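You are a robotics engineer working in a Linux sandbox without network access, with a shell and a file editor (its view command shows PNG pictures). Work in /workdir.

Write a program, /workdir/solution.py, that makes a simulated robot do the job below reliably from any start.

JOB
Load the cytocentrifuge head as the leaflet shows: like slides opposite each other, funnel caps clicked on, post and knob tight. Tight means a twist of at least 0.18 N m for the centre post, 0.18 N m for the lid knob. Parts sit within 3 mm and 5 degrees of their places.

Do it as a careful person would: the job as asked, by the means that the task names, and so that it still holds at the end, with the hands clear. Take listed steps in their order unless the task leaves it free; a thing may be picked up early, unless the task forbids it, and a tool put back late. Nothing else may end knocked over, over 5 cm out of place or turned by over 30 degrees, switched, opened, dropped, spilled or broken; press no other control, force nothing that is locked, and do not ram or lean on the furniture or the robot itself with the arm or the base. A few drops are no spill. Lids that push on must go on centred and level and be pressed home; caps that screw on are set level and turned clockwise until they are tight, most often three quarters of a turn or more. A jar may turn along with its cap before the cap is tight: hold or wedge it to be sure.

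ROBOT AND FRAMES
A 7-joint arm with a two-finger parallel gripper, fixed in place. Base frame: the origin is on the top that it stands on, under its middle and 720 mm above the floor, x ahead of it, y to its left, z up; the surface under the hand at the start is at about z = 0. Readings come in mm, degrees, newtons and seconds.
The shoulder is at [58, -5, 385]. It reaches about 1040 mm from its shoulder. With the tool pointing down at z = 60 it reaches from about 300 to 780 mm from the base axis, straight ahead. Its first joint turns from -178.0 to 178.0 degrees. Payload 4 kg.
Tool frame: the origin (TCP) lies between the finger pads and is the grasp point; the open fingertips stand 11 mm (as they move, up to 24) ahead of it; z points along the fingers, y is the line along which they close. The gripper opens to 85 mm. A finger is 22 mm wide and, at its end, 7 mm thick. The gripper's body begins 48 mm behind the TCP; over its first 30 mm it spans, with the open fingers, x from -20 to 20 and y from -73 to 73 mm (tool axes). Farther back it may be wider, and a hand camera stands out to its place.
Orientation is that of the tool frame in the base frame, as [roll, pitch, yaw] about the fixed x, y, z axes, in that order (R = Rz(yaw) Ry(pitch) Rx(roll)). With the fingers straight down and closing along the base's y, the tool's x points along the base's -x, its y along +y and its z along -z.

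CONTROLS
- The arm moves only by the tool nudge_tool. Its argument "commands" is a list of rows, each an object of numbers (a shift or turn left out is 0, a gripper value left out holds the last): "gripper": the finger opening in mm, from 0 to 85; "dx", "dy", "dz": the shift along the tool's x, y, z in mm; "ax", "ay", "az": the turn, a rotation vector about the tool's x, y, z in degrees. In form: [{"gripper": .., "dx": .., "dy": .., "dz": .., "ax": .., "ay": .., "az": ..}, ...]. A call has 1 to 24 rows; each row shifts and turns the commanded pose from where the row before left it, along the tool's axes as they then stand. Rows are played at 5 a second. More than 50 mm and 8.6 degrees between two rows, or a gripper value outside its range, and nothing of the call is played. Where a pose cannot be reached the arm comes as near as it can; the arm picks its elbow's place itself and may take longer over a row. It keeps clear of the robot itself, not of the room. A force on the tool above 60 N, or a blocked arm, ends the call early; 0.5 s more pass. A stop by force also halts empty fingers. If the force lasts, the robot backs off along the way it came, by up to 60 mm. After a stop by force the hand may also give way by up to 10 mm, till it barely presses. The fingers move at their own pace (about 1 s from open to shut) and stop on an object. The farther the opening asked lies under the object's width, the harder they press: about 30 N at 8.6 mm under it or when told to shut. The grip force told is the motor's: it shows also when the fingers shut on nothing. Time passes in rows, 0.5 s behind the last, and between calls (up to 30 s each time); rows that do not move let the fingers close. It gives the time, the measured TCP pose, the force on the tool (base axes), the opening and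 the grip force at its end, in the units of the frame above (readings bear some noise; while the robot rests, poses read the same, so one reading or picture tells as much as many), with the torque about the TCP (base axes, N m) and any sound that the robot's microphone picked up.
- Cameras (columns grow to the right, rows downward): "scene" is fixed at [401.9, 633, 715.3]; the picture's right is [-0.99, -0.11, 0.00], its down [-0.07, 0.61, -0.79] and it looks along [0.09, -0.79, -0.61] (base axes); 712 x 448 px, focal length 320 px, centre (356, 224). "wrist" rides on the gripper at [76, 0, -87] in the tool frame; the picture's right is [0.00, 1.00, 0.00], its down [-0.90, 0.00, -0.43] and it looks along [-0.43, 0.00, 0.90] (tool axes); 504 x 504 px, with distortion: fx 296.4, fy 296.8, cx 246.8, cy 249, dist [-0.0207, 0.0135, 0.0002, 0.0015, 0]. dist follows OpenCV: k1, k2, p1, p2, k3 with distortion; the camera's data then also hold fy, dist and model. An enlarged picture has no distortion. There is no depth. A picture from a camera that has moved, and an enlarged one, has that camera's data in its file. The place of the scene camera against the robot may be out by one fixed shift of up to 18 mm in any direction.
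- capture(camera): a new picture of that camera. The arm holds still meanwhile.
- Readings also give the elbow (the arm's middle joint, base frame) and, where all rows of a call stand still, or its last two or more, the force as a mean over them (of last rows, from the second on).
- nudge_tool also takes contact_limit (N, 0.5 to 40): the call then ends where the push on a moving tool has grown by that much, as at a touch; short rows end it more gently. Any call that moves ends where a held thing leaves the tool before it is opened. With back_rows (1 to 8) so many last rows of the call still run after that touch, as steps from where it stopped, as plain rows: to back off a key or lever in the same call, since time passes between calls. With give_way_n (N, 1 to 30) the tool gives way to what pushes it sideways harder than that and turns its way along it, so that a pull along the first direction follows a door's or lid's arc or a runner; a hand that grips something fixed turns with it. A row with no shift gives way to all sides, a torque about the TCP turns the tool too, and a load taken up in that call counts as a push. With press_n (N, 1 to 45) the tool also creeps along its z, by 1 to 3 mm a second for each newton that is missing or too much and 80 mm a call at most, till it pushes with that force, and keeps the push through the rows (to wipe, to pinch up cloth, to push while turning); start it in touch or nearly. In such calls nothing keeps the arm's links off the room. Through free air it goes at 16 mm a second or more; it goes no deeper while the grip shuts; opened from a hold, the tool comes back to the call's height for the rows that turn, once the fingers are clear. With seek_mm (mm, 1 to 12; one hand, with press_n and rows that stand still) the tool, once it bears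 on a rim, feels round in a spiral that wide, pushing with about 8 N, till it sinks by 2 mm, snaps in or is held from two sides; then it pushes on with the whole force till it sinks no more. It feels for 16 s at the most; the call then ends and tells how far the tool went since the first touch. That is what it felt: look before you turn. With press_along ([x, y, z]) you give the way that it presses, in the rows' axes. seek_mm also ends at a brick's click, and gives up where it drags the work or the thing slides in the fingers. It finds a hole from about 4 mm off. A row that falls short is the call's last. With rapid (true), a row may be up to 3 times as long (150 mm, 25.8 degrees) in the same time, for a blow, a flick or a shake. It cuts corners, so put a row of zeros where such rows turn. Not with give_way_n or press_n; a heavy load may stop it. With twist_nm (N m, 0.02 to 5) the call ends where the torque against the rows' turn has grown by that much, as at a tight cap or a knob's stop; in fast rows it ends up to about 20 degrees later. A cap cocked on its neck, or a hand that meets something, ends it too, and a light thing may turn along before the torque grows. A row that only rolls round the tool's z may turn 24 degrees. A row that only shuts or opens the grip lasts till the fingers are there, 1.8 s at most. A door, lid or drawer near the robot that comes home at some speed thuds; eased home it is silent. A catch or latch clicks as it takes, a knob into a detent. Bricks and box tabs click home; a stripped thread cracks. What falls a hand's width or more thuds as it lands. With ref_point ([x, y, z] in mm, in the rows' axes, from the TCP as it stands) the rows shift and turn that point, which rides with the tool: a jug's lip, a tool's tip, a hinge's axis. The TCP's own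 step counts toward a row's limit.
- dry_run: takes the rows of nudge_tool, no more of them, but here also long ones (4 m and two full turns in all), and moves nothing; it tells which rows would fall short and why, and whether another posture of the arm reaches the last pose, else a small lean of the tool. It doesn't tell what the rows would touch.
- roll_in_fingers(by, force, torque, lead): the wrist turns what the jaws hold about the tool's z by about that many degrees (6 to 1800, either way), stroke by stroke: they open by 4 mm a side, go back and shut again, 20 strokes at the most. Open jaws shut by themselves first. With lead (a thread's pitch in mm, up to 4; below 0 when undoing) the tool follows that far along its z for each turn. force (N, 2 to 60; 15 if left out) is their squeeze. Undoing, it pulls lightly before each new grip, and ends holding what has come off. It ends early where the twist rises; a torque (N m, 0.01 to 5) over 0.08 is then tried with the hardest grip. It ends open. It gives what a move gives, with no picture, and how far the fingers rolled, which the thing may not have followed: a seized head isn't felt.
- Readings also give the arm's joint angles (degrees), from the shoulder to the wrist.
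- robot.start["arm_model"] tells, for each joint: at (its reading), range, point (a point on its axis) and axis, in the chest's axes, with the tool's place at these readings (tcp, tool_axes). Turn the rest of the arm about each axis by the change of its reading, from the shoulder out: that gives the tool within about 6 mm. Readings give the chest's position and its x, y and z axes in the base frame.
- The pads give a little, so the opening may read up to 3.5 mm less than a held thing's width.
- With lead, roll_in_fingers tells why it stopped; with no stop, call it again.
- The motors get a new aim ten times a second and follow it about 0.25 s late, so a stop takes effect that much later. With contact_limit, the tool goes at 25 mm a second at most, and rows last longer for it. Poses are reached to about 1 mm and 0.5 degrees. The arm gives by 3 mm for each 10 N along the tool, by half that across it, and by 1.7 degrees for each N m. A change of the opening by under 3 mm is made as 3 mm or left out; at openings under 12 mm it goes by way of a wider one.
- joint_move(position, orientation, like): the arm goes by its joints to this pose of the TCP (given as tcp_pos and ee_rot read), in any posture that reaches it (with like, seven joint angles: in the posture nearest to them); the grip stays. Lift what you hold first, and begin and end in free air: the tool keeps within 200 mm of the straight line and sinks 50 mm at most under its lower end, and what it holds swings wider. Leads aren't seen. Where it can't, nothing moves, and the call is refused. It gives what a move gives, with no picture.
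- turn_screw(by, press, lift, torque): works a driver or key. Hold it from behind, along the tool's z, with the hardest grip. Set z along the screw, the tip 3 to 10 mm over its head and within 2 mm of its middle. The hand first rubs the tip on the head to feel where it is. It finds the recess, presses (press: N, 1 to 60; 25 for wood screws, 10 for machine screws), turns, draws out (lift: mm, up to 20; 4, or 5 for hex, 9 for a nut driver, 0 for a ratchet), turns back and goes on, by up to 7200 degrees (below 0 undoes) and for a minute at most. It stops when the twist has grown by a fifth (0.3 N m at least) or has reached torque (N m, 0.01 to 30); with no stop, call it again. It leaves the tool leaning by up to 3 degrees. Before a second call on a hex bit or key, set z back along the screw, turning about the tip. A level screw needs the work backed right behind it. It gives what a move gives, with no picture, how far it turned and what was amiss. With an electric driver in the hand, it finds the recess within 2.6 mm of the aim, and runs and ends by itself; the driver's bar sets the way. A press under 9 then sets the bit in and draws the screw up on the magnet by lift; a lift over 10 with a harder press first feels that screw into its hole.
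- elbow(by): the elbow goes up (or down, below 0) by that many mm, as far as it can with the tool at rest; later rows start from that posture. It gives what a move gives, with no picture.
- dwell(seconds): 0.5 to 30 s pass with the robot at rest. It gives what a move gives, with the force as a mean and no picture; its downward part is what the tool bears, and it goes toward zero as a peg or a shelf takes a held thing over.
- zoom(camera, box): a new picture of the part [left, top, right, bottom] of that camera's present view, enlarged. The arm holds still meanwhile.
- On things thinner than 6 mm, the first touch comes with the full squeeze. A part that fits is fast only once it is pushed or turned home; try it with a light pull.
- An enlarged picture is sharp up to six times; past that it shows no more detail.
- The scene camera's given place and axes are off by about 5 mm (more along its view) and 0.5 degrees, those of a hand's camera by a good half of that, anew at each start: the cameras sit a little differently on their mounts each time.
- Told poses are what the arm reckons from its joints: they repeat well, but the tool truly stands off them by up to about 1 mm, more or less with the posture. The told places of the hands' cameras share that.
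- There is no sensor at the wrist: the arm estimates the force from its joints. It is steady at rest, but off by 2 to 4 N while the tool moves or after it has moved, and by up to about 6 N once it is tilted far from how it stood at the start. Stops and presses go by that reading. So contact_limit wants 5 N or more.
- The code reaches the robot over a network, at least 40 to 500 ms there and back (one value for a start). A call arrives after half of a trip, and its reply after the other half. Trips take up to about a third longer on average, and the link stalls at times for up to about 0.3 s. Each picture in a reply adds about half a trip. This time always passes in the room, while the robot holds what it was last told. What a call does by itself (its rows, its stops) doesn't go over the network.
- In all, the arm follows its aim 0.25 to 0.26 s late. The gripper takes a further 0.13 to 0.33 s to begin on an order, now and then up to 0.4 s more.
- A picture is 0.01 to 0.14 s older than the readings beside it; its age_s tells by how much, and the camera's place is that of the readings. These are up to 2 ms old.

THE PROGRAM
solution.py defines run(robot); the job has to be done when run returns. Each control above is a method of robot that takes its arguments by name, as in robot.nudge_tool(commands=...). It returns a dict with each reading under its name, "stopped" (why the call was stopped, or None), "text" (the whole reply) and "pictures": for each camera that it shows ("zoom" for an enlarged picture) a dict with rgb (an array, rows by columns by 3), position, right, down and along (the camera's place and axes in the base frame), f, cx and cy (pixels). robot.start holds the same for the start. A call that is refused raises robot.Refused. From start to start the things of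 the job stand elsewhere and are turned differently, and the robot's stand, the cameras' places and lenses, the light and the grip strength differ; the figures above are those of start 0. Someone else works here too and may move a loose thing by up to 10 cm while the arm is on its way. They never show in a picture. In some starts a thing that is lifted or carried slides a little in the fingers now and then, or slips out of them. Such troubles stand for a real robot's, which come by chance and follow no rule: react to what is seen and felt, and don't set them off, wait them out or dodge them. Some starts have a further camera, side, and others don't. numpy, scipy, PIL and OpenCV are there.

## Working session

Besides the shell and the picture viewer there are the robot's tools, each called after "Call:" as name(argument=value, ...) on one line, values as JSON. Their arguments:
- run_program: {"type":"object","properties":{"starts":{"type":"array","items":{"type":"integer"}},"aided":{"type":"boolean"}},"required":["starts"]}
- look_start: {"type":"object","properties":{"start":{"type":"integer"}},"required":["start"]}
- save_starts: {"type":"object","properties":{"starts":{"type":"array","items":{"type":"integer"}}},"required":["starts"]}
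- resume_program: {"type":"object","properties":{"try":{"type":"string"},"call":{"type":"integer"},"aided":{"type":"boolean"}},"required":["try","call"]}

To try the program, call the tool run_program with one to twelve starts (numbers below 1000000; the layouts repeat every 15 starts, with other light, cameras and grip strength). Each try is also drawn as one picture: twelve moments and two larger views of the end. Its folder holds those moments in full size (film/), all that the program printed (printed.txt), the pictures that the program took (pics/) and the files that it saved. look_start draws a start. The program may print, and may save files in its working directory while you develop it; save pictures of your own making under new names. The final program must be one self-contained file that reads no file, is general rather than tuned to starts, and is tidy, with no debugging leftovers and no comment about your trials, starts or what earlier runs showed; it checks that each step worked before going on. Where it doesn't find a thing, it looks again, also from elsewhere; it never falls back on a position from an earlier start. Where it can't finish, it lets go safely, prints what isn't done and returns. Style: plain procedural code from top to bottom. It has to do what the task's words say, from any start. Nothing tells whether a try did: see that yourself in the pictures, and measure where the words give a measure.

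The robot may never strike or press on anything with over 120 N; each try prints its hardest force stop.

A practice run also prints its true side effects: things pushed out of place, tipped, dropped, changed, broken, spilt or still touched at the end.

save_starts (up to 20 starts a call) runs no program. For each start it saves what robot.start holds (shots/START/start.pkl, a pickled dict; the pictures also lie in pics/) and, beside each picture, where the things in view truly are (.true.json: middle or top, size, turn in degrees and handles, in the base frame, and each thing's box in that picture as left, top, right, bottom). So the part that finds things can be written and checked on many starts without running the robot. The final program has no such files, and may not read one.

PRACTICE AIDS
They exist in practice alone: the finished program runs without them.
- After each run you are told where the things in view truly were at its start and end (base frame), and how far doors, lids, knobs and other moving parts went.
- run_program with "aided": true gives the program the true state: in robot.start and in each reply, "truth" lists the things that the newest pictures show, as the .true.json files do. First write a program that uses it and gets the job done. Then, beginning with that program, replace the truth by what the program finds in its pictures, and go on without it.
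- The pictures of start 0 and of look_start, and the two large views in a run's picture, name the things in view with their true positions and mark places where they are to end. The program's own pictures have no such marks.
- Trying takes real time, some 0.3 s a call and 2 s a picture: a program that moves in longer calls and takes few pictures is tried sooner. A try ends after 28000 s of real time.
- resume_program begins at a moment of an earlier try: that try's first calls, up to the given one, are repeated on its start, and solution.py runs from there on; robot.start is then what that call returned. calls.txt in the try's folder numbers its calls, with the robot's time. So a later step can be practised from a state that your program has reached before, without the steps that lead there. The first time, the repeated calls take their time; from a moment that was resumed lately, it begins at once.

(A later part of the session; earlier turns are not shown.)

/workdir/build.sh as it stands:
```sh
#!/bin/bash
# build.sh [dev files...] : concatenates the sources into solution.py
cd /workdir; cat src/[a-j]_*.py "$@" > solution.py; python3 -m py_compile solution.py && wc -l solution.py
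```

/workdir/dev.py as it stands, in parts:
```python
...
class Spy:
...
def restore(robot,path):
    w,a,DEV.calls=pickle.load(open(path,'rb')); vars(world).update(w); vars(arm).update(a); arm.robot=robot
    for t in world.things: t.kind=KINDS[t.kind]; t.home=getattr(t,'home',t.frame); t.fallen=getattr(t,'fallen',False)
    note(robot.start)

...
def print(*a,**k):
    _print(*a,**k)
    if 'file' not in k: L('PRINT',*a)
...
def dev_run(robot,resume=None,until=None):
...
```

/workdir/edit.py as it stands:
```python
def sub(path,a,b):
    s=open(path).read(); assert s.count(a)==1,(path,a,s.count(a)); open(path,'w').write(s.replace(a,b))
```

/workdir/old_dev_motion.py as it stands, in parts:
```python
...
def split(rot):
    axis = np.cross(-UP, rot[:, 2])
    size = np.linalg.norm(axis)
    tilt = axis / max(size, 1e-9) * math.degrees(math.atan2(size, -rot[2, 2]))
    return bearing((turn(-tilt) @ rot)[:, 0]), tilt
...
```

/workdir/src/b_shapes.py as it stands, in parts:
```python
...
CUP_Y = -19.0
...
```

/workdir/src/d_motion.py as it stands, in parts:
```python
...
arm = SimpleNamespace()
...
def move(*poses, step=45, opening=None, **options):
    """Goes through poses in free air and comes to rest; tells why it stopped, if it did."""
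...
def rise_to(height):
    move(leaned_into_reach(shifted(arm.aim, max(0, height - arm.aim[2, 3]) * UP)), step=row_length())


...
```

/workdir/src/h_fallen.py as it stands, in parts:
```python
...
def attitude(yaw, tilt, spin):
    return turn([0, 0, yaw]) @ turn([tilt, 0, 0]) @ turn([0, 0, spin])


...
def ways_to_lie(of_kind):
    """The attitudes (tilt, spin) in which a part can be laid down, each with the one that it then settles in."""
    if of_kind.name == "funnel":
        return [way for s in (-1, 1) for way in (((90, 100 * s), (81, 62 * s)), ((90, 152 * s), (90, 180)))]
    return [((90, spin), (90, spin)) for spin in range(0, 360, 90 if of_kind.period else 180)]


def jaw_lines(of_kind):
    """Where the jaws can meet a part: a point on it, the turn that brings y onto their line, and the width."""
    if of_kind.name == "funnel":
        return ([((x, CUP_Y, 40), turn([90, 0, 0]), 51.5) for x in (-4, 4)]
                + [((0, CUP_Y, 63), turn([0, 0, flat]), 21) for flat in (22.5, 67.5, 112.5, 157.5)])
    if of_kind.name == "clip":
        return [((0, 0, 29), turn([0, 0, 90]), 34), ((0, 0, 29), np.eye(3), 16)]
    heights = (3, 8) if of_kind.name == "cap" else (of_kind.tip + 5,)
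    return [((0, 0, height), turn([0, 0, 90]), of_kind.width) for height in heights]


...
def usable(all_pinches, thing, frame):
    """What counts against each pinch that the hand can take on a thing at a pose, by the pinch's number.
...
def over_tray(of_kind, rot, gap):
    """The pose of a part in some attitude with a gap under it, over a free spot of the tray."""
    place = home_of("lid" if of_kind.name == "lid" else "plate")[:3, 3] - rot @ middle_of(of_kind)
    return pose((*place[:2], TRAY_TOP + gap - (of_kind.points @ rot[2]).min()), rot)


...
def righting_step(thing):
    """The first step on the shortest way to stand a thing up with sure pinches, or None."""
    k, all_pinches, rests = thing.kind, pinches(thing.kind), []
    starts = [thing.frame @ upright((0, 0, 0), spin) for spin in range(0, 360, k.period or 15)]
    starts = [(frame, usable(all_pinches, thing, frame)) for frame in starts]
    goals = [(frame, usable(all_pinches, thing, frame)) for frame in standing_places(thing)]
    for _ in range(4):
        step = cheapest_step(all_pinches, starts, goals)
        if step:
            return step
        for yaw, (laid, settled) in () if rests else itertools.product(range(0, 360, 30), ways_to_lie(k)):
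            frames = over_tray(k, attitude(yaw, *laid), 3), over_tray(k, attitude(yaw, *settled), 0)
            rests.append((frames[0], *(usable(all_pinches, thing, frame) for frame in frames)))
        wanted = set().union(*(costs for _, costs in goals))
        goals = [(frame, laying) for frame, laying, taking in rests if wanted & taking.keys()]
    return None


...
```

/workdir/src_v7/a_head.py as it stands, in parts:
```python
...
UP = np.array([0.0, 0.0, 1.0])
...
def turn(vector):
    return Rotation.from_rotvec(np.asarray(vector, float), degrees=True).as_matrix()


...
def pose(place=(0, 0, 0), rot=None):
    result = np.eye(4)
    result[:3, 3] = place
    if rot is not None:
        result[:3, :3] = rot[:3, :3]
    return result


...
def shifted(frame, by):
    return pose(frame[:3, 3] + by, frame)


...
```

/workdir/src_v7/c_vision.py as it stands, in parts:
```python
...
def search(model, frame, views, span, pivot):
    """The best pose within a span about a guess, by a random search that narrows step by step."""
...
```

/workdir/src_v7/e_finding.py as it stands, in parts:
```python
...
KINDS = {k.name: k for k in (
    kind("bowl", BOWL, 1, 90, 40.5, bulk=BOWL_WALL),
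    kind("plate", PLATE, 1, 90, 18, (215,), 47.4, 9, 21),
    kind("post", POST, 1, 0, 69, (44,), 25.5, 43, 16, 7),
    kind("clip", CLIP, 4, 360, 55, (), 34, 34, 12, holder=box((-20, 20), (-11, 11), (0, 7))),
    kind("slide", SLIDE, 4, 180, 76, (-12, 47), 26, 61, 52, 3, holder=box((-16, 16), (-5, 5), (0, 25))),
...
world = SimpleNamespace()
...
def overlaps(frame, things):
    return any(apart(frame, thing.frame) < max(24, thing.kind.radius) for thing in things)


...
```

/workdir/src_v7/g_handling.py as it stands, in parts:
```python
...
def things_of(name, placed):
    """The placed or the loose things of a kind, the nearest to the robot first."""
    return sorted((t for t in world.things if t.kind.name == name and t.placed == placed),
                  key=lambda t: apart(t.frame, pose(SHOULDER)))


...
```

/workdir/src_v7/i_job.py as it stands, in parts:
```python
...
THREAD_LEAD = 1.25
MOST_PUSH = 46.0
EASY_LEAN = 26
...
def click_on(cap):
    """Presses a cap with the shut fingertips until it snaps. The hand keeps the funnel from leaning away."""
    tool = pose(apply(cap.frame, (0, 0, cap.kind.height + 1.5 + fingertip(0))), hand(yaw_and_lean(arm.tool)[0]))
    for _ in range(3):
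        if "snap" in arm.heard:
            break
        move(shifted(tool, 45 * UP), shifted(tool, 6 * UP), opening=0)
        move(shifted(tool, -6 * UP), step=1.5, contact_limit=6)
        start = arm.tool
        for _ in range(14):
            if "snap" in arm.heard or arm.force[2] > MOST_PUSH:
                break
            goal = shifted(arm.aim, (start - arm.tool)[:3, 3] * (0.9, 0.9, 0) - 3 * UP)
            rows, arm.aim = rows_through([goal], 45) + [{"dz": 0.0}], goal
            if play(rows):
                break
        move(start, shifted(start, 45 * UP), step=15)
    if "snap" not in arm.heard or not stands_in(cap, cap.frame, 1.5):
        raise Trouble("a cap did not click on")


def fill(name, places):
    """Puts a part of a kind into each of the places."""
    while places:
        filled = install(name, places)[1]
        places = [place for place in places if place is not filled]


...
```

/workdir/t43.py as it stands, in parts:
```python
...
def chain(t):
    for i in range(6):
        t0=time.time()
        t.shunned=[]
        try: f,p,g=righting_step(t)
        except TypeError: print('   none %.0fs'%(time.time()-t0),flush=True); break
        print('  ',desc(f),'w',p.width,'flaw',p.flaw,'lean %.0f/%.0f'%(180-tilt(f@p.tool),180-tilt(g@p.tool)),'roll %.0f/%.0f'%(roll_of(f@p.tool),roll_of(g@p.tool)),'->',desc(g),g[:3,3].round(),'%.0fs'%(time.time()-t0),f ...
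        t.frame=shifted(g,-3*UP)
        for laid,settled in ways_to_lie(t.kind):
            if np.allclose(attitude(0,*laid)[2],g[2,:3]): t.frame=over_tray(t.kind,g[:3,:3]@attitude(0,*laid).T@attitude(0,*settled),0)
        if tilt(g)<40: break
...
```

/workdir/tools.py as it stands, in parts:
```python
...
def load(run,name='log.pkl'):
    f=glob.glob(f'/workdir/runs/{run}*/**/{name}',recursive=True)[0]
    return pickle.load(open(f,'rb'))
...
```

```bash
cd /workdir && python3 - <<'EOF'
from edit import sub
h='src/h_fallen.py'
sub(h,'''    """The attitudes (tilt, spin) in which a part can be laid down, each with the one that it then settles in."""
    if of_kind.name == "funnel":
        return [way for s in (-1, 1) for way in (((90, 100 * s), (81, 62 * s)), ((90, 152 * s), (90, 180)))]
    return [((90, spin), (90, spin)) for spin in range(0, 360, 90 if of_kind.period else 180)]
''','''    """The attitudes (tilt, spin) in which a part can be laid down, each with those that it may then settle in."""
    if of_kind.name == "funnel":
        return ([((90, 100 * side), [(81, 62 * side), (89, 81 * side)]) for side in (-1, 1)]
                + [((90, 152 * side), [(90, 180)]) for side in (-1, 1)])
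    return [((90, spin), [(90, spin)]) for spin in range(0, 360, 90 if of_kind.period else 180)]
''')
sub(h,'''        return ([((x, CUP_Y, 40), turn([90, 0, 0]), 51.5) for x in (-4, 4)]
''','''        return ([((x, CUP_Y, 40), turn([90, 0, 0]), 51.5) for x in (-4, 4)] + [((0, -14, 50), np.eye(3), 32)]
''')
sub(h,'''            frames = over_tray(k, attitude(yaw, *laid), 3), over_tray(k, attitude(yaw, *settled), 0)
            rests.append((frames[0], *(usable(all_pinches, thing, frame) for frame in frames)))
        wanted = set().union(*(costs for _, costs in goals))
        goals = [(frame, laying) for frame, laying, taking in rests if wanted & taking.keys()]
''','''            frame = over_tray(k, attitude(yaw, *laid), 3)
            takings = [usable(all_pinches, thing, over_tray(k, attitude(yaw, *rest), 0)) for rest in settled]
            rests.append((frame, usable(all_pinches, thing, frame), takings))
        wanted = set().union(*(costs for _, costs in goals))
        goals = [(frame, laying) for frame, laying, takings in rests if all(wanted & set(taking) for taking in takings)]
''')
s=open('t43.py').read()
s=s.replace("attitude(0,*settled),0)","attitude(0,*settled[int(time.time())%len(settled)]),0)")
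open('t43.py','w').write(s)
EOF
./build.sh; python3 lint.py; (python3 t43.py 1:funnel:89:81 1:funnel:81:-62 4:funnel:89:81 > o1.txt 2>&1 &); python3 t43.py 3:funnel:90:180 3:funnel:81:62 4:funnel:89:-81 9:funnel:89:-81 > o2.txt 2>&1; sleep 10; cat o1.txt o2.txt
```

```text
1820 solution.py
unused run
1:funnel:89:81 1508
   tilt89 up[1.  0.2 0. ] yaw-60 w 32 flaw -1 lean 45/45 roll 82/36 -> tilt0 up[0. 0. 1.] yaw132 [ 924. -206.    4.] 0s
1:funnel:81:-62 1508
   tilt81 up[-0.9  0.5  0.2] yaw-60 w 21 flaw -7 lean 11/32 roll 76/6 -> tilt90 up[-1.  -0.2  0. ] yaw30 [321. 120.  20.] 56s
   tilt81 up[-0.9  0.5  0.2] yaw30 w 51.5 flaw -1 lean 44/47 roll 77/56 -> tilt90 up[-0.5 -0.9  0. ] yaw60 [335.  99.  15.] 57s
   tilt90 up[ 0. -1.  0.] yaw60 w 51.5 flaw -18 lean 30/50 roll 53/56 -> tilt90 up[ 1.  -0.2  0. ] yaw60 [352.  89.  20.] 55s
   tilt89 up[1.  0.2 0. ] yaw60 w 32 flaw -1 lean 45/45 roll 30/36 -> tilt0 up[0. 0. 1.] yaw132 [ 924. -206.    4.] 1s
4:funnel:89:81 1508
   tilt89 up[1.  0.2 0. ] yaw-60 w 32 flaw -1 lean 45/45 roll 80/84 -> tilt0 up[0. 0. 1.] yaw37 [ 279. -400.    4.] 1s
3:funnel:90:180 1508
   tilt90 up[ 0. -1.  0.] yaw-60 w 51.5 flaw -18 lean 15/13 roll 7/54 -> tilt90 up[-0.5 -0.9  0. ] yaw-120 [375. 157.  15.] 48s
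   tilt90 up[ 0. -1.  0.] yaw-120 w 51.5 flaw -18 lean 45/35 roll 54/7 -> tilt90 up[ 1.  -0.2  0. ] yaw-60 [325. 153.  20.] 50s
   tilt89 up[1.  0.2 0. ] yaw-60 w 32 flaw -1 lean 45/45 roll 83/33 -> tilt0 up[0. 0. 1.] yaw138 [ 928. -170.    4.] 0s
3:funnel:81:62 1508
   tilt81 up[0.9 0.5 0.2] yaw-60 w 21 flaw -1 lean 22/60 roll 79/10 -> tilt0 up[0. 0. 1.] yaw138 [ 928. -170.    4.] 0s
4:funnel:89:-81 1508
   tilt89 up[-1.   0.2  0. ] yaw-60 w 32 flaw -1 lean 45/45 roll 108/80 -> tilt0 up[0. 0. 1.] yaw37 [ 279. -400.    4.] 1s
9:funnel:89:-81 1508
   tilt89 up[-1.   0.2  0. ] yaw-60 w 51.5 flaw -13 lean 6/25 roll 19/73 -> tilt90 up[-1.  -0.2  0. ] yaw-150 [333.  59.  20.] 39s
   tilt81 up[-0.9  0.5  0.2] yaw-150 w 51.5 flaw -1 lean 44/47 roll 72/69 -> tilt90 up[-0.5 -0.9  0. ] yaw-150 [330.  66.  15.] 38s
   tilt90 up[ 0. -1.  0.] yaw-150 w 51.5 flaw -18 lean 45/35 roll 73/18 -> tilt90 up[ 1.  -0.2  0. ] yaw-60 [269.  76.  20.] 39s
   tilt81 up[0.9 0.5 0.2] yaw-60 w 21 flaw -1 lean 22/60 roll 66/3 -> tilt0 up[0. 0. 1.] yaw137 [ 856. -266.    4.] 0s
```

```bash
cd /workdir && awk '$1>=322 && $1<=342' runs/034_start65/log.txt | sed 's/ Tz [-0-9.]*//; s/{.contact_limit.: \([0-9]*\)}/cl\1/; s/ J \[[^]]*\]//' | cut -c1-190; python3 - <<'EOF'
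import cv2,numpy as np,glob
ims=[]
for n in (60,62,63,64,65,66,67,68,69):
    i=cv2.imread(f'runs/034_start{n}/film.png'); 
    if n==60: print(i.shape)
    ims.append(i)
EOF
```

```text
322 nudge_tool 17 cl9 t865/825 [489.1  -8.2 107.1] F [0.6 1.1 2.2] op 27.3 37.3 stopped in row 14: the force on the tool changed by as much as was asked; the commanded pose now lies on the r
322   LOWERED cap [ 1.2 -0.2  0.3] [ 0.1 -0.2 -0. ]
323 nudge_tool 3  t867/827 [488.2  -7.3 105.9] F [ 0.3 -0.6  0.2] op 37.2 0.1 
324 nudge_tool 4  t868/828 [482.4  -2.  159.3] F [ 0.7  0.5 -2.8] op 37.2 0.0 
325   FIT 118 stands_in cap 0.92 d [-0.9  0.1  1.3] [0. 0. 0.] at [489.5  -8.8  83.1] y-30.5 tilt0.0
326 nudge_tool 4  t871/830 [489.3  -8.3 124.8] F [ 0.2  0.7 -1.5] op 0.0 29.3 
327 nudge_tool 11 cl6 t874/834 [491.6  -9.6 117.3] F [-0.5 -0.5  0.8] op 0.0 27.1 stopped in row 11: the force on the tool changed by as much as was asked; the commanded pose now lies on the
328 nudge_tool 2  t875/837 [492.2  -9.9 116.6] F [ 0.3 -0.1  3.8] op 0.0 26.9 
329 nudge_tool 2  t876/839 [493.1  -9.8 115.7] F [ 0.  -0.8  8.6] op 0.0 26.9 
330 nudge_tool 2  t877/842 [492.9 -10.1 115.4] F [ 1.  -0.7 14.7] op 0.0 27.3 
331 nudge_tool 2  t879/845 [492.7  -9.7 115.3] F [ 2.  -2.1 19. ] op 0.0 26.9 
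332 nudge_tool 2  t880/847 [493.   -9.9 115. ] F [ 3.  -2.3 24.6] op 0.0 26.9 
333 nudge_tool 2  t881/851 [493.8 -10.6 114.8] F [ 3.1 -3.3 30.3] op 0.0 26.6 
334 nudge_tool 2  t882/857 [493.  -10.4 114.9] F [ 3.8 -4.2 36.5] op 0.0 27.3 
335 nudge_tool 2  t884/863 [492.7  -9.9 114.9] F [ 4.8 -4.6 41.6] op 0.0 26.6 
336 nudge_tool 2  t885/868 [492.8  -9.5 116.4] F [ 0.5 -1.   5.1] op 0.0 26.7 stopped in row 2: the force on the tool passed its limit at 60 N (the readings are from after the stop); the c
337 nudge_tool 7  t887/872 [491.5 -10.2 160.4] F [ 0.4 -0.7 -0.7] op 0.0 29.3 
338 nudge_tool 4  t889/873 [489.4  -8.1 124.5] F [ 1.9  0.4 -0.1] op 0.0 28.6 
339 nudge_tool 10 cl6 t891/876 [490.2  -9.4 117.5] F [2.1 0.7 1.7] op 0.0 26.8 stopped in row 8: the force on the tool changed by as much as was asked; the commanded pose now lies on the ro
340 nudge_tool 2  t892/879 [490.   -8.6 117.1] F [1.4 0.1 5.2] op 0.0 27.3 
341 nudge_tool 2  t894/882 [491.7 -10.2 115.5] F [ 2.2 -0.4  8.6] op 0.0 27.1 
342 nudge_tool 2  t895/885 [491.2 -10.1 115.1] F [ 2.5 -1.5 13.6] op 0.0 27.2  heard: snap
(1000, 1280, 3)
```

View /workdir/runs/034_start65/film.png

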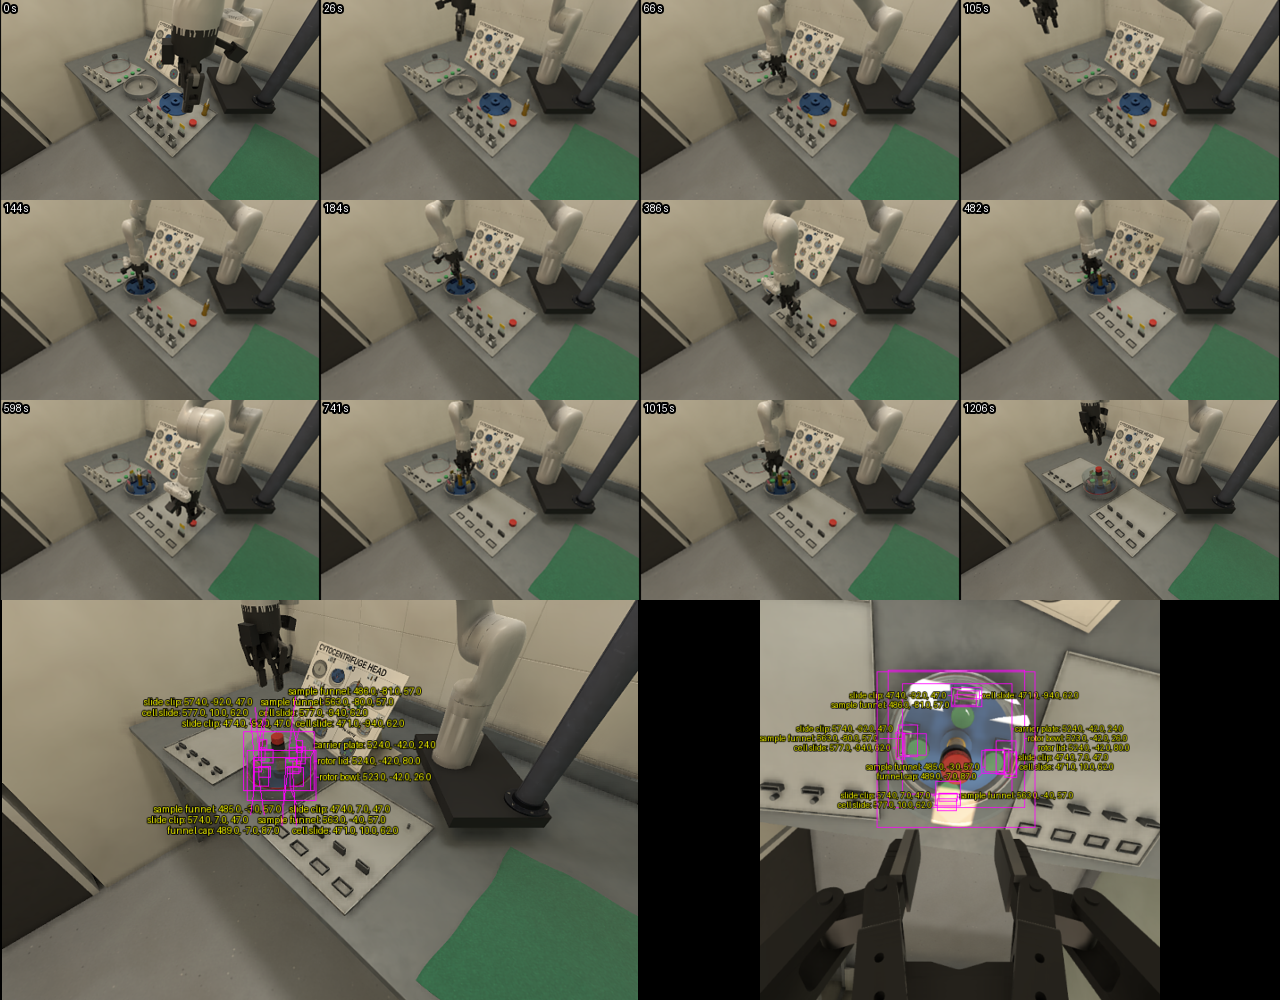

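```bash
cd /workdir && python3 - <<'EOF'
import re,glob,numpy as np
for p in sorted(glob.glob('runs/02[58]_start*/log.txt')+glob.glob('runs/034_start*/log.txt')):
    L=open(p).read().split('\n'); out=[]; cur=None
    for i,l in enumerate(L):
        m=re.search(r'\[([^\]]*)\] F \[([^\]]*)\]',l)
        if not m: continue
        pos=np.array(m.group(1).split(),float); F=np.array(m.group(2).split(),float)
        if "'contact_limit': 6" in l: cur=dict(p0=last,F=0,touch=np.linalg.norm((pos-last)[:2]),d=0)
        elif cur is not None:
            if ' nudge_tool 2 ' in l: cur['F']=max(cur['F'],F[2]); cur['d']=np.linalg.norm((pos-cur['p0'])[:2])
            else: out.append('NO%.0f(%.1f/%.1f)'%(cur['F'],cur['touch'],cur['d'])); cur=None
        if 'snap' in l and 'heard' in l:
            out.append('%.0f(%.1f/%.1f)'%(cur['F'],cur['touch'],cur['d']) if cur else 'ins'); cur=None
        last=pos
    if out: print(p[5:16],' '.join(out))
EOF
```

```text
025_start30 24(1.3/2.6) 41(1.8/2.9) 24(1.6/1.6) 16(0.2/0.7)
025_start31 21(1.2/2.5) 12(1.1/1.7) 18(0.2/0.3) 17(0.6/1.5)
025_start32 14(0.3/1.5) 26(0.8/1.1) 14(0.5/1.0) 12(0.1/0.5)
025_start35 26(0.8/1.8) 21(1.3/2.1) 25(0.7/1.7) 25(1.0/1.9)
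025_start37 22(1.9/2.7) 15(1.2/1.6) 16(0.2/0.9) 18(0.9/2.1)
025_start39 16(0.6/1.8) 17(1.0/1.8) 21(0.6/1.3) 27(0.9/2.0)
025_start41 ins 22(1.0/2.0) 24(1.9/2.5) 18(0.7/1.1)
025_start43 20(1.5/2.8) 20(1.4/2.3) 25(0.4/1.0) 14(0.5/1.4)
025_start44 23(2.1/3.4) ins 18(1.1/1.9) 17(1.1/1.6)
028_start45 13(1.2/2.5) 21(1.5/2.6) 24(0.5/1.5) 20(1.2/1.8)
028_start48 17(1.9/2.5) 19(1.8/3.0) 17(1.0/2.0) 22(0.7/1.5)
028_start49 24(0.5/2.0) 15(1.7/2.5) 19(1.2/1.5) 20(0.4/1.0)
028_start53 24(0.3/1.5) 9(0.9/1.5) 20(0.8/1.3) 14(0.7/1.5)
028_start55 20(2.7/3.6) 29(1.0/1.9) 27(0.9/1.7) 16(1.6/1.8)
028_start56 20(0.7/1.6) 20(2.4/3.3) 30(0.6/1.7) 14(1.5/1.6)
028_start57 23(2.0/3.0) 14(0.9/1.7) 19(0.4/0.8) 14(0.7/1.5)
034_start60 14(1.7/2.7) 26(2.2/2.8) 24(0.7/1.3) 20(1.2/1.6)
034_start62 34(2.2/3.3) 17(0.8/1.7) 24(0.6/0.9) 22(1.3/2.4)
034_start63 19(0.5/1.4) 24(1.4/1.7) 11(0.7/0.8) 11(1.3/1.3)
034_start64 31(0.4/0.1) 16(1.2/1.8) 23(0.3/0.9) 18(0.8/1.8)
034_start65 NO42(2.6/3.7) 14(1.5/2.7) 27(1.0/1.9) 18(0.5/1.3) 20(0.3/1.1)
034_start66 18(1.3/2.8) 21(0.8/1.0) 21(0.8/1.2) 20(1.6/2.3)
034_start67 25(1.8/3.0) 20(0.9/2.2) 19(1.1/1.5) 14(1.0/0.9)
034_start68 13(1.4/2.6) 12(0.8/1.1) 14(0.7/0.9) 17(0.9/1.3)
034_start69 NO50(1.7/3.7) ins 14(0.6/1.3) 20(1.1/1.3) 13(0.9/1.0)
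```

```bash
cd /workdir && python3 - <<'EOF'
from edit import sub
j='src/i_job.py'
sub(j,'''        move(shifted(tool, -6 * UP), step=1.5, contact_limit=6)
        start = arm.tool
''','''        start = arm.tool
        move(shifted(tool, -6 * UP), step=1.5, contact_limit=6)
''')
sub(j,'MOST_PUSH = 46.0','MOST_PUSH = 36.0')
sub(j,'move(start, shifted(start, 45 * UP), step=15)','move(start, shifted(start, 39 * UP), step=15)')
EOF
grep "SNAP funnels" runs/034_start6[259]/log.txt; cat > exp8.py <<'EOF'
def run(robot):
    import glob
    best=min(glob.glob('/workdir/runs/034_start*/state_funnels.pkl'),key=lambda p: np.linalg.norm(pickle.load(open(p,'rb'))[1]['tool'][:3,3]-robot.start['tcp_pos']))
    dev_run(robot,resume=best,until='caps')
EOF
./build.sh dev.py exp8.py
```

```text
runs/034_start62/log.txt:373 SNAP funnels real 877s
runs/034_start65/log.txt:307 SNAP funnels real 794s
runs/034_start69/log.txt:309 SNAP funnels real 755s
1931 solution.py
```

Call:
resume_program(try="034_start65", call=307)

```text
start 65: the program ran to its end; ended at 1087 s after 137 calls; force stops 0; side effects: none; picture: runs/035_start65/film.png
truly, at the start (base frame, mm): rotor bowl middle [523.0, -42.0, 26.0], turned 135.0 degrees; carrier plate middle [326.0, 87.0, 16.0], turned 133.0 degrees; slide clip middle [505.0, 174.0, 33.0], turned 133.0 degrees; cell slide middle [460.0, 131.0, 42.0], turned 133.0 degrees; sample funnel middle [894.0, -199.0, 37.0], turned 139.0 degrees; slide clip middle [457.0, 225.0, 33.0], turned 133.0 degrees; cell slide middle [363.0, 233.0, 42.0], turned 133.0 degrees; sample funnel middle [841.0, -153.0, 37.0], turned 139.0 degrees; slide clip middle [408.0, 275.0, 33.0], turned 133.0 degrees; cell slide middle [412.0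, 182.0, 42.0], turned 133.0 degrees; sample funnel middle [788.0, -108.0, 37.0], turned 139.0 degrees; slide clip middle [360.0, 326.0, 33.0], turned 133.0 degrees; cell slide middle [315.0, 283.0, 42.0], turned 133.0 degrees; sample funnel middle [735.0, -62.0, 37.0], turned 139.0 degrees; rotor lid middle [724.0, -296.0, 52.0], turned 139.0 degrees; funnel cap middle [672.0, -119.0, 10.0], turned 139.0 degrees
truly, at the end (base frame, mm): rotor bowl middle [523.0, -42.0, 26.0], turned 135.0 degrees; carrier plate middle [524.0, -42.0, 24.0], turned 135.0 degrees; slide clip middle [474.0, 7.0, 47.0], turned 45.0 degrees; cell slide middle [471.0, -95.0, 62.0], turned 135.0 degrees; sample funnel middle [485.0, -4.0, 57.0], turned 45.0 degrees; slide clip middle [474.0, -92.0, 47.0], turned 135.0 degrees; cell slide middle [577.0, -95.0, 62.0], turned -135.0 degrees; sample funnel middle [563.0, -4.0, 57.0], turned -45.0 degrees; slide clip middle [574.0, 7.0, 47.0], turned -45.0 degrees; cell slide middle [577.0, 10.0, 62.0], turned -45.0 degrees; sample funnel middle [562.0, -81.0, 57.0], turned -135.0 degrees; slide clip middle [573.0, -92.0, 47.0], turned -135.0 degrees; cell slide middle [471.0, 10.0, 62.0], turned 45.0 degrees; sample funnel middle [486.0, -81.0, 57.0], turned 135.0 degrees; rotor lid middle [724.0, -296.0, 52.0], turned 139.0 degrees; funnel cap middle [489.0, -8.0, 87.0], turned 103.0 degrees
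the fingers did not close on the cap
the head is loaded
real 950 s
```

Call:
resume_program(try="034_start69", call=309)

```text
start 69: the program ran to its end; ended at 979 s after 95 calls; force stops 0; side effects: none; picture: runs/036_start69/film.png
truly, at the start (base frame, mm): rotor bowl middle [500.0, -72.0, 26.0], turned 138.0 degrees; carrier plate middle [298.0, 55.0, 16.0], turned 137.0 degrees; slide clip middle [471.0, 154.0, 33.0], turned 137.0 degrees; cell slide middle [429.0, 108.0, 42.0], turned 137.0 degrees; sample funnel middle [865.0, -255.0, 37.0], turned 137.0 degrees; slide clip middle [419.0, 201.0, 33.0], turned 137.0 degrees; cell slide middle [326.0, 203.0, 42.0], turned 137.0 degrees; sample funnel middle [814.0, -208.0, 37.0], turned 137.0 degrees; slide clip middle [368.0, 248.0, 33.0], turned 137.0 degrees; cell slide middle [377.0, 155.0, 42.0], turned 137.0 degrees; sample funnel middle [762.0, -160.0, 37.0], turned 137.0 degrees; slide clip middle [316.0, 296.0, 33.0], turned 137.0 degrees; cell slide middle [274.0, 250.0, 42.0], turned 137.0 degrees; sample funnel middle [711.0, -113.0, 37.0], turned 137.0 degrees; rotor lid middle [693.0, -347.0, 52.0], turned 137.0 degrees; funnel cap middle [647.0, -168.0, 10.0], turned 137.0 degrees
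truly, at the end (base frame, mm): rotor bowl middle [500.0, -72.0, 26.0], turned 138.0 degrees; carrier plate middle [501.0, -72.0, 24.0], turned 138.0 degrees; slide clip middle [449.0, -25.0, 47.0], turned 48.0 degrees; cell slide middle [452.0, -127.0, 62.0], turned 137.0 degrees; sample funnel middle [461.0, -35.0, 57.0], turned 48.0 degrees; slide clip middle [454.0, -124.0, 47.0], turned 137.0 degrees; cell slide middle [556.0, -122.0, 62.0], turned -132.0 degrees; sample funnel middle [538.0, -32.0, 57.0], turned -42.0 degrees; slide clip middle [548.0, -20.0, 47.0], turned -42.0 degrees; cell slide middle [551.0, -18.0, 62.0], turned -42.0 degrees; sample funnel middle [541.0, -109.0, 57.0], turned -132.0 degrees; slide clip middle [553.0, -119.0, 47.0], turned -132.0 degrees; cell slide middle [446.0, -22.0, 62.0], turned 48.0 degrees; sample funnel middle [465.0, -113.0, 57.0], turned 137.0 degrees; rotor lid middle [693.0, -347.0, 52.0], turned 137.0 degrees; funnel cap middle [465.0, -39.0, 87.0], turned 111.0 degrees
the head is loaded
real 960 s
```

```bash
cd /workdir && cat > t53.py <<'EOF'
import re,glob,sys,numpy as np
for p in sorted(sum((glob.glob(f'runs/{a}_start*/log.txt') for a in sys.argv[1:]),[])):
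    L=open(p).read().split('\n'); out=[]; cur=None
    for i,l in enumerate(L):
        m=re.search(r'\[([^\]]*)\] F \[([^\]]*)\]',l)
        if not m: continue
        pos=np.array(m.group(1).split(),float); F=np.array(m.group(2).split(),float)
        if "'contact_limit': 6" in l: cur=dict(p0=last,F=0,touch=np.linalg.norm((pos-last)[:2]),d=0,s=0)
        elif cur is not None:
            if ' nudge_tool 2 ' in l: cur['F']=max(cur['F'],F[2]); cur['d']=np.linalg.norm((pos-cur['p0'])[:2]); cur['s']=np.linalg.norm(F[:2])
            else: out.append('NO%.0f(%.1f/%.1f)'%(cur['F'],cur['touch'],cur['d'])); cur=None
        if 'snap' in l and 'heard' in l:
            out.append('%.0f(%.1f/%.1f s%.0f)'%(cur['F'],cur['touch'],cur['d'],cur['s']) if cur else 'ins'); cur=None
        last=pos
    if out: print(p[5:16],' '.join(out))
EOF
python3 t53.py 035 036; grep -B9 -A1 "did not close" runs/035_start65/log.txt | sed 's/ Tz [-0-9.]*//; s/{.contact_limit.: \([0-9]*\)}/cl\1/; s/ J \[[^]]*\]//' | cut -c1-170; grep THINGS runs/035_start65/log.txt | cut -c1-300
```

```text
035_start65 12(0.4/1.3 s1) 18(1.6/1.0 s4) 15(0.8/0.9 s5) 18(0.9/0.3 s4)
036_start69 26(1.0/1.2 s6) 19(1.3/0.8 s3) 18(1.3/1.0 s4) 8(1.1/0.2 s1)
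329 nudge_tool 7  t876/713 [489.2  -8.3 162.9] F [-0.5  0.3 -1.4] op 0.0 28.8 
330   FIT 6 stands_in cap 0.84 d [0.  0.4 0.3] [0. 0. 0.] at [489.4  -8.3  81.8] y-30.4 tilt0.0
331 nudge_tool 11  t880/716 [ 635.6 -161.7   83.3] F [-0.5  0.1 -0.7] op 46.5 0.1 
332   FIT 7 measure_loose cap 0.97 d [-0.3 -0.5  0. ] [0. 0. 0.] at [ 635.1 -162.4    4. ] y0.0 tilt0.0
332 TAKE cap (-15, 0, 0)
333 nudge_tool 5 cl12 t884/719 [ 636.  -162.1   28.7] F [ 0.5 -1.3  1.1] op 46.5 0.1 
334 nudge_tool 3  t887/720 [ 636.1 -162.1   28.9] F [ 0.5 -1.3  1.1] op 0.0 28.8 
335 nudge_tool 3  t889/721 [ 636.1 -162.1   28.9] F [ 0.6 -1.4  1.2] op 36.9 0.0 
336 nudge_tool 4  t890/722 [ 636.4 -162.7   84.2] F [-0.8 -0.4 -2.1] op 36.9 0.0 
336 PRINT the fingers did not close on the cap
337 nudge_tool 14  t894/725 [ 619.9 -349.2  335.8] F [ 1.1  2.1 -1.2] op 36.9 0.0 
367 THINGS knob[255. 225.] y-6 0.98; cap[ 688. -167.] y-6 1.00; cap[ 561. -248.] y-6 1.00; cap[ 598. -205.] y-6 1.00; lid[ 725. -297.] y6 0.75;
```

```bash
cd /workdir && cat > exp9.py <<'EOF'
def run(robot):
  robot=Spy(robot)
  try:
    restore(robot,'/workdir/runs/034_start61/state_slides.pkl'); arm.heard=''; arm.aim,arm.aim_known=arm.tool,False
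    d=pickle.load(open('/workdir/runs/034_start61/f099.pkl','rb'))
    world.things=[SimpleNamespace(kind=KINDS[n],frame=f,home=h,placed=p,fallen=False,share=1,hue=None,sure=True) for n,f,h,p in d['things']]; world.bowl=world.things[0]
    world.things.append(SimpleNamespace(kind=KINDS['funnel'],frame=d['frame'],home=d['home'],placed=False,fallen=True,share=1,hue=None))
    done=things_of('funnel',True)
    fill("funnel", [(clip, pose((0, -2.0, 6))) for clip in things_of("clip", True) if not overlaps(clip.frame,done)])
    print('funnels in'); rise_to(300)
  except Exception: traceback.print_exc(file=sys.stdout)
EOF
./build.sh dev.py exp9.py
```

```text
1938 solution.py
```

Call:
resume_program(try="034_start61", call=287)

```text
start 61: the program ran to its end; ended at 1019 s after 138 calls; force stops 0; side effects: none; picture: runs/037_start61/film.png
truly, at the start (base frame, mm): rotor bowl middle [556.0, -9.0, 26.0], turned 140.0 degrees; carrier plate middle [357.0, 124.0, 16.0], turned 136.0 degrees; slide clip middle [532.0, 218.0, 33.0], turned 136.0 degrees; cell slide middle [489.0, 174.0, 42.0], turned 136.0 degrees; sample funnel middle [934.0, -197.0, 37.0], turned 132.0 degrees; slide clip middle [482.0, 267.0, 33.0], turned 136.0 degrees; cell slide middle [389.0, 271.0, 42.0], turned 136.0 degrees; sample funnel middle [887.0, -145.0, 37.0], turned 132.0 degrees; slide clip middle [432.0, 316.0, 33.0], turned 136.0 degrees; cell slide middle [439.0, 223.0, 42.0], turned 136.0 degrees; sample funnel middle [840.0, -94.0, 37.0], turned 132.0 degrees; slide clip middle [382.0, 365.0, 33.0], turned 136.0 degrees; cell slide middle [339.0, 320.0, 42.0], turned 136.0 degrees; sample funnel middle [793.0, -42.0, 37.0], turned 132.0 degrees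; rotor lid middle [754.0, -273.0, 52.0], turned 132.0 degrees; funnel cap middle [724.0, -91.0, 10.0], turned 132.0 degrees
truly, at the end (base frame, mm): rotor bowl middle [556.0, -9.0, 26.0], turned 140.0 degrees; carrier plate middle [557.0, -9.0, 24.0], turned 140.0 degrees; slide clip middle [503.0, 36.0, 47.0], turned 50.0 degrees; cell slide middle [509.0, -66.0, 62.0], turned 140.0 degrees; sample funnel middle [522.0, -50.0, 57.0], turned 140.0 degrees; slide clip middle [511.0, -63.0, 47.0], turned 140.0 degrees; cell slide middle [615.0, -57.0, 62.0], turned -130.0 degrees; sample funnel middle [516.0, 26.0, 57.0], turned 50.0 degrees; slide clip middle [603.0, 44.0, 47.0], turned -40.0 degrees; cell slide middle [606.0, 47.0, 62.0], turned -40.0 degrees; sample funnel middle [592.0, 32.0, 57.0], turned -40.0 degrees; slide clip middle [611.0, -55.0, 47.0], turned -130.0 degrees; cell slide middle [500.0, 39.0, 62.0], turned 50.0 degrees; sample funnel middle [599.0, -44.0, 57.0], turned -130.0 degrees; rotor lid middle [754.0, -273.0, 52.0], turned 132.0 degrees; funnel cap middle [724.0, -91.0, 10.0], turned 132.0 degrees
funnels in
```

```bash
cd /workdir && grep -E "PRINT|LIES|REGRASP|TAKE|LOWERED|joint_move" runs/037_start61/log.txt | cut -c1-150
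```

```text
240 LIES 0 funnel [833. -49.  20.] True [831. -51.  19.] tilt84 up[0.99 0.13 0.11] low4.3 0.89
240 REGRASP funnel w 32 op 41.0 flaw -18 lean 22/18 -> [357. 124.  23.] tilt90 up[ 0.98 -0.17  0.  ] low7.0
257 LIES 1 funnel [357. 124.  20.] True [352. 129.  15.] tilt81 up[0.87 0.46 0.16] low3.5 0.94
257 REGRASP funnel w 21 op 30.0 flaw -1 lean 21/60 -> [840. -94.  37.] tilt0 up[0. 0. 1.] low4.0
263 joint_move 0 {'position': [829.8930027839151, -83.55354036652874, 380.0], 'orientation': [-179.6577993637866, -59.77922596849265, -25.708282849354
269   LOWERED funnel [-0.6 -0.7  0.2] [ 0.1  0.2 -0.2]
278 LIES 5 funnel [839. -94.  37.] True [840. -93.  37.] tilt0 up[ 0. -0.  1.] low4.0 0.88
281 TAKE funnel (np.float64(67.5), -16, 0)
293   LOWERED funnel [-0.7 -0.6 -0.6] [-0.1  0.1 -0.3]
298 TAKE funnel (np.float64(67.5), -28, 0)
308   LOWERED funnel [ 0.2 -0.5 -0.1] [-0.1  0.2 -0.2]
312 TAKE funnel (np.float64(67.5), -16, 0)
327   LOWERED funnel [ 0.3 -0.4 -0.8] [0.1 0.  0.3]
332 TAKE funnel (np.float64(22.5), -36, 3)
342   LOWERED funnel [-0.7 -0.6  0.3] [ 0.   0.1 -0.3]
348 TAKE funnel (np.float64(67.5), -16, 0)
360   LOWERED funnel [-0.1 -0.2 -0.1] [-0.1  0.  -0.2]
363 PRINT funnels in
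```

```bash
cd /workdir && ./build.sh dev.py
```

```text
1927 solution.py
```

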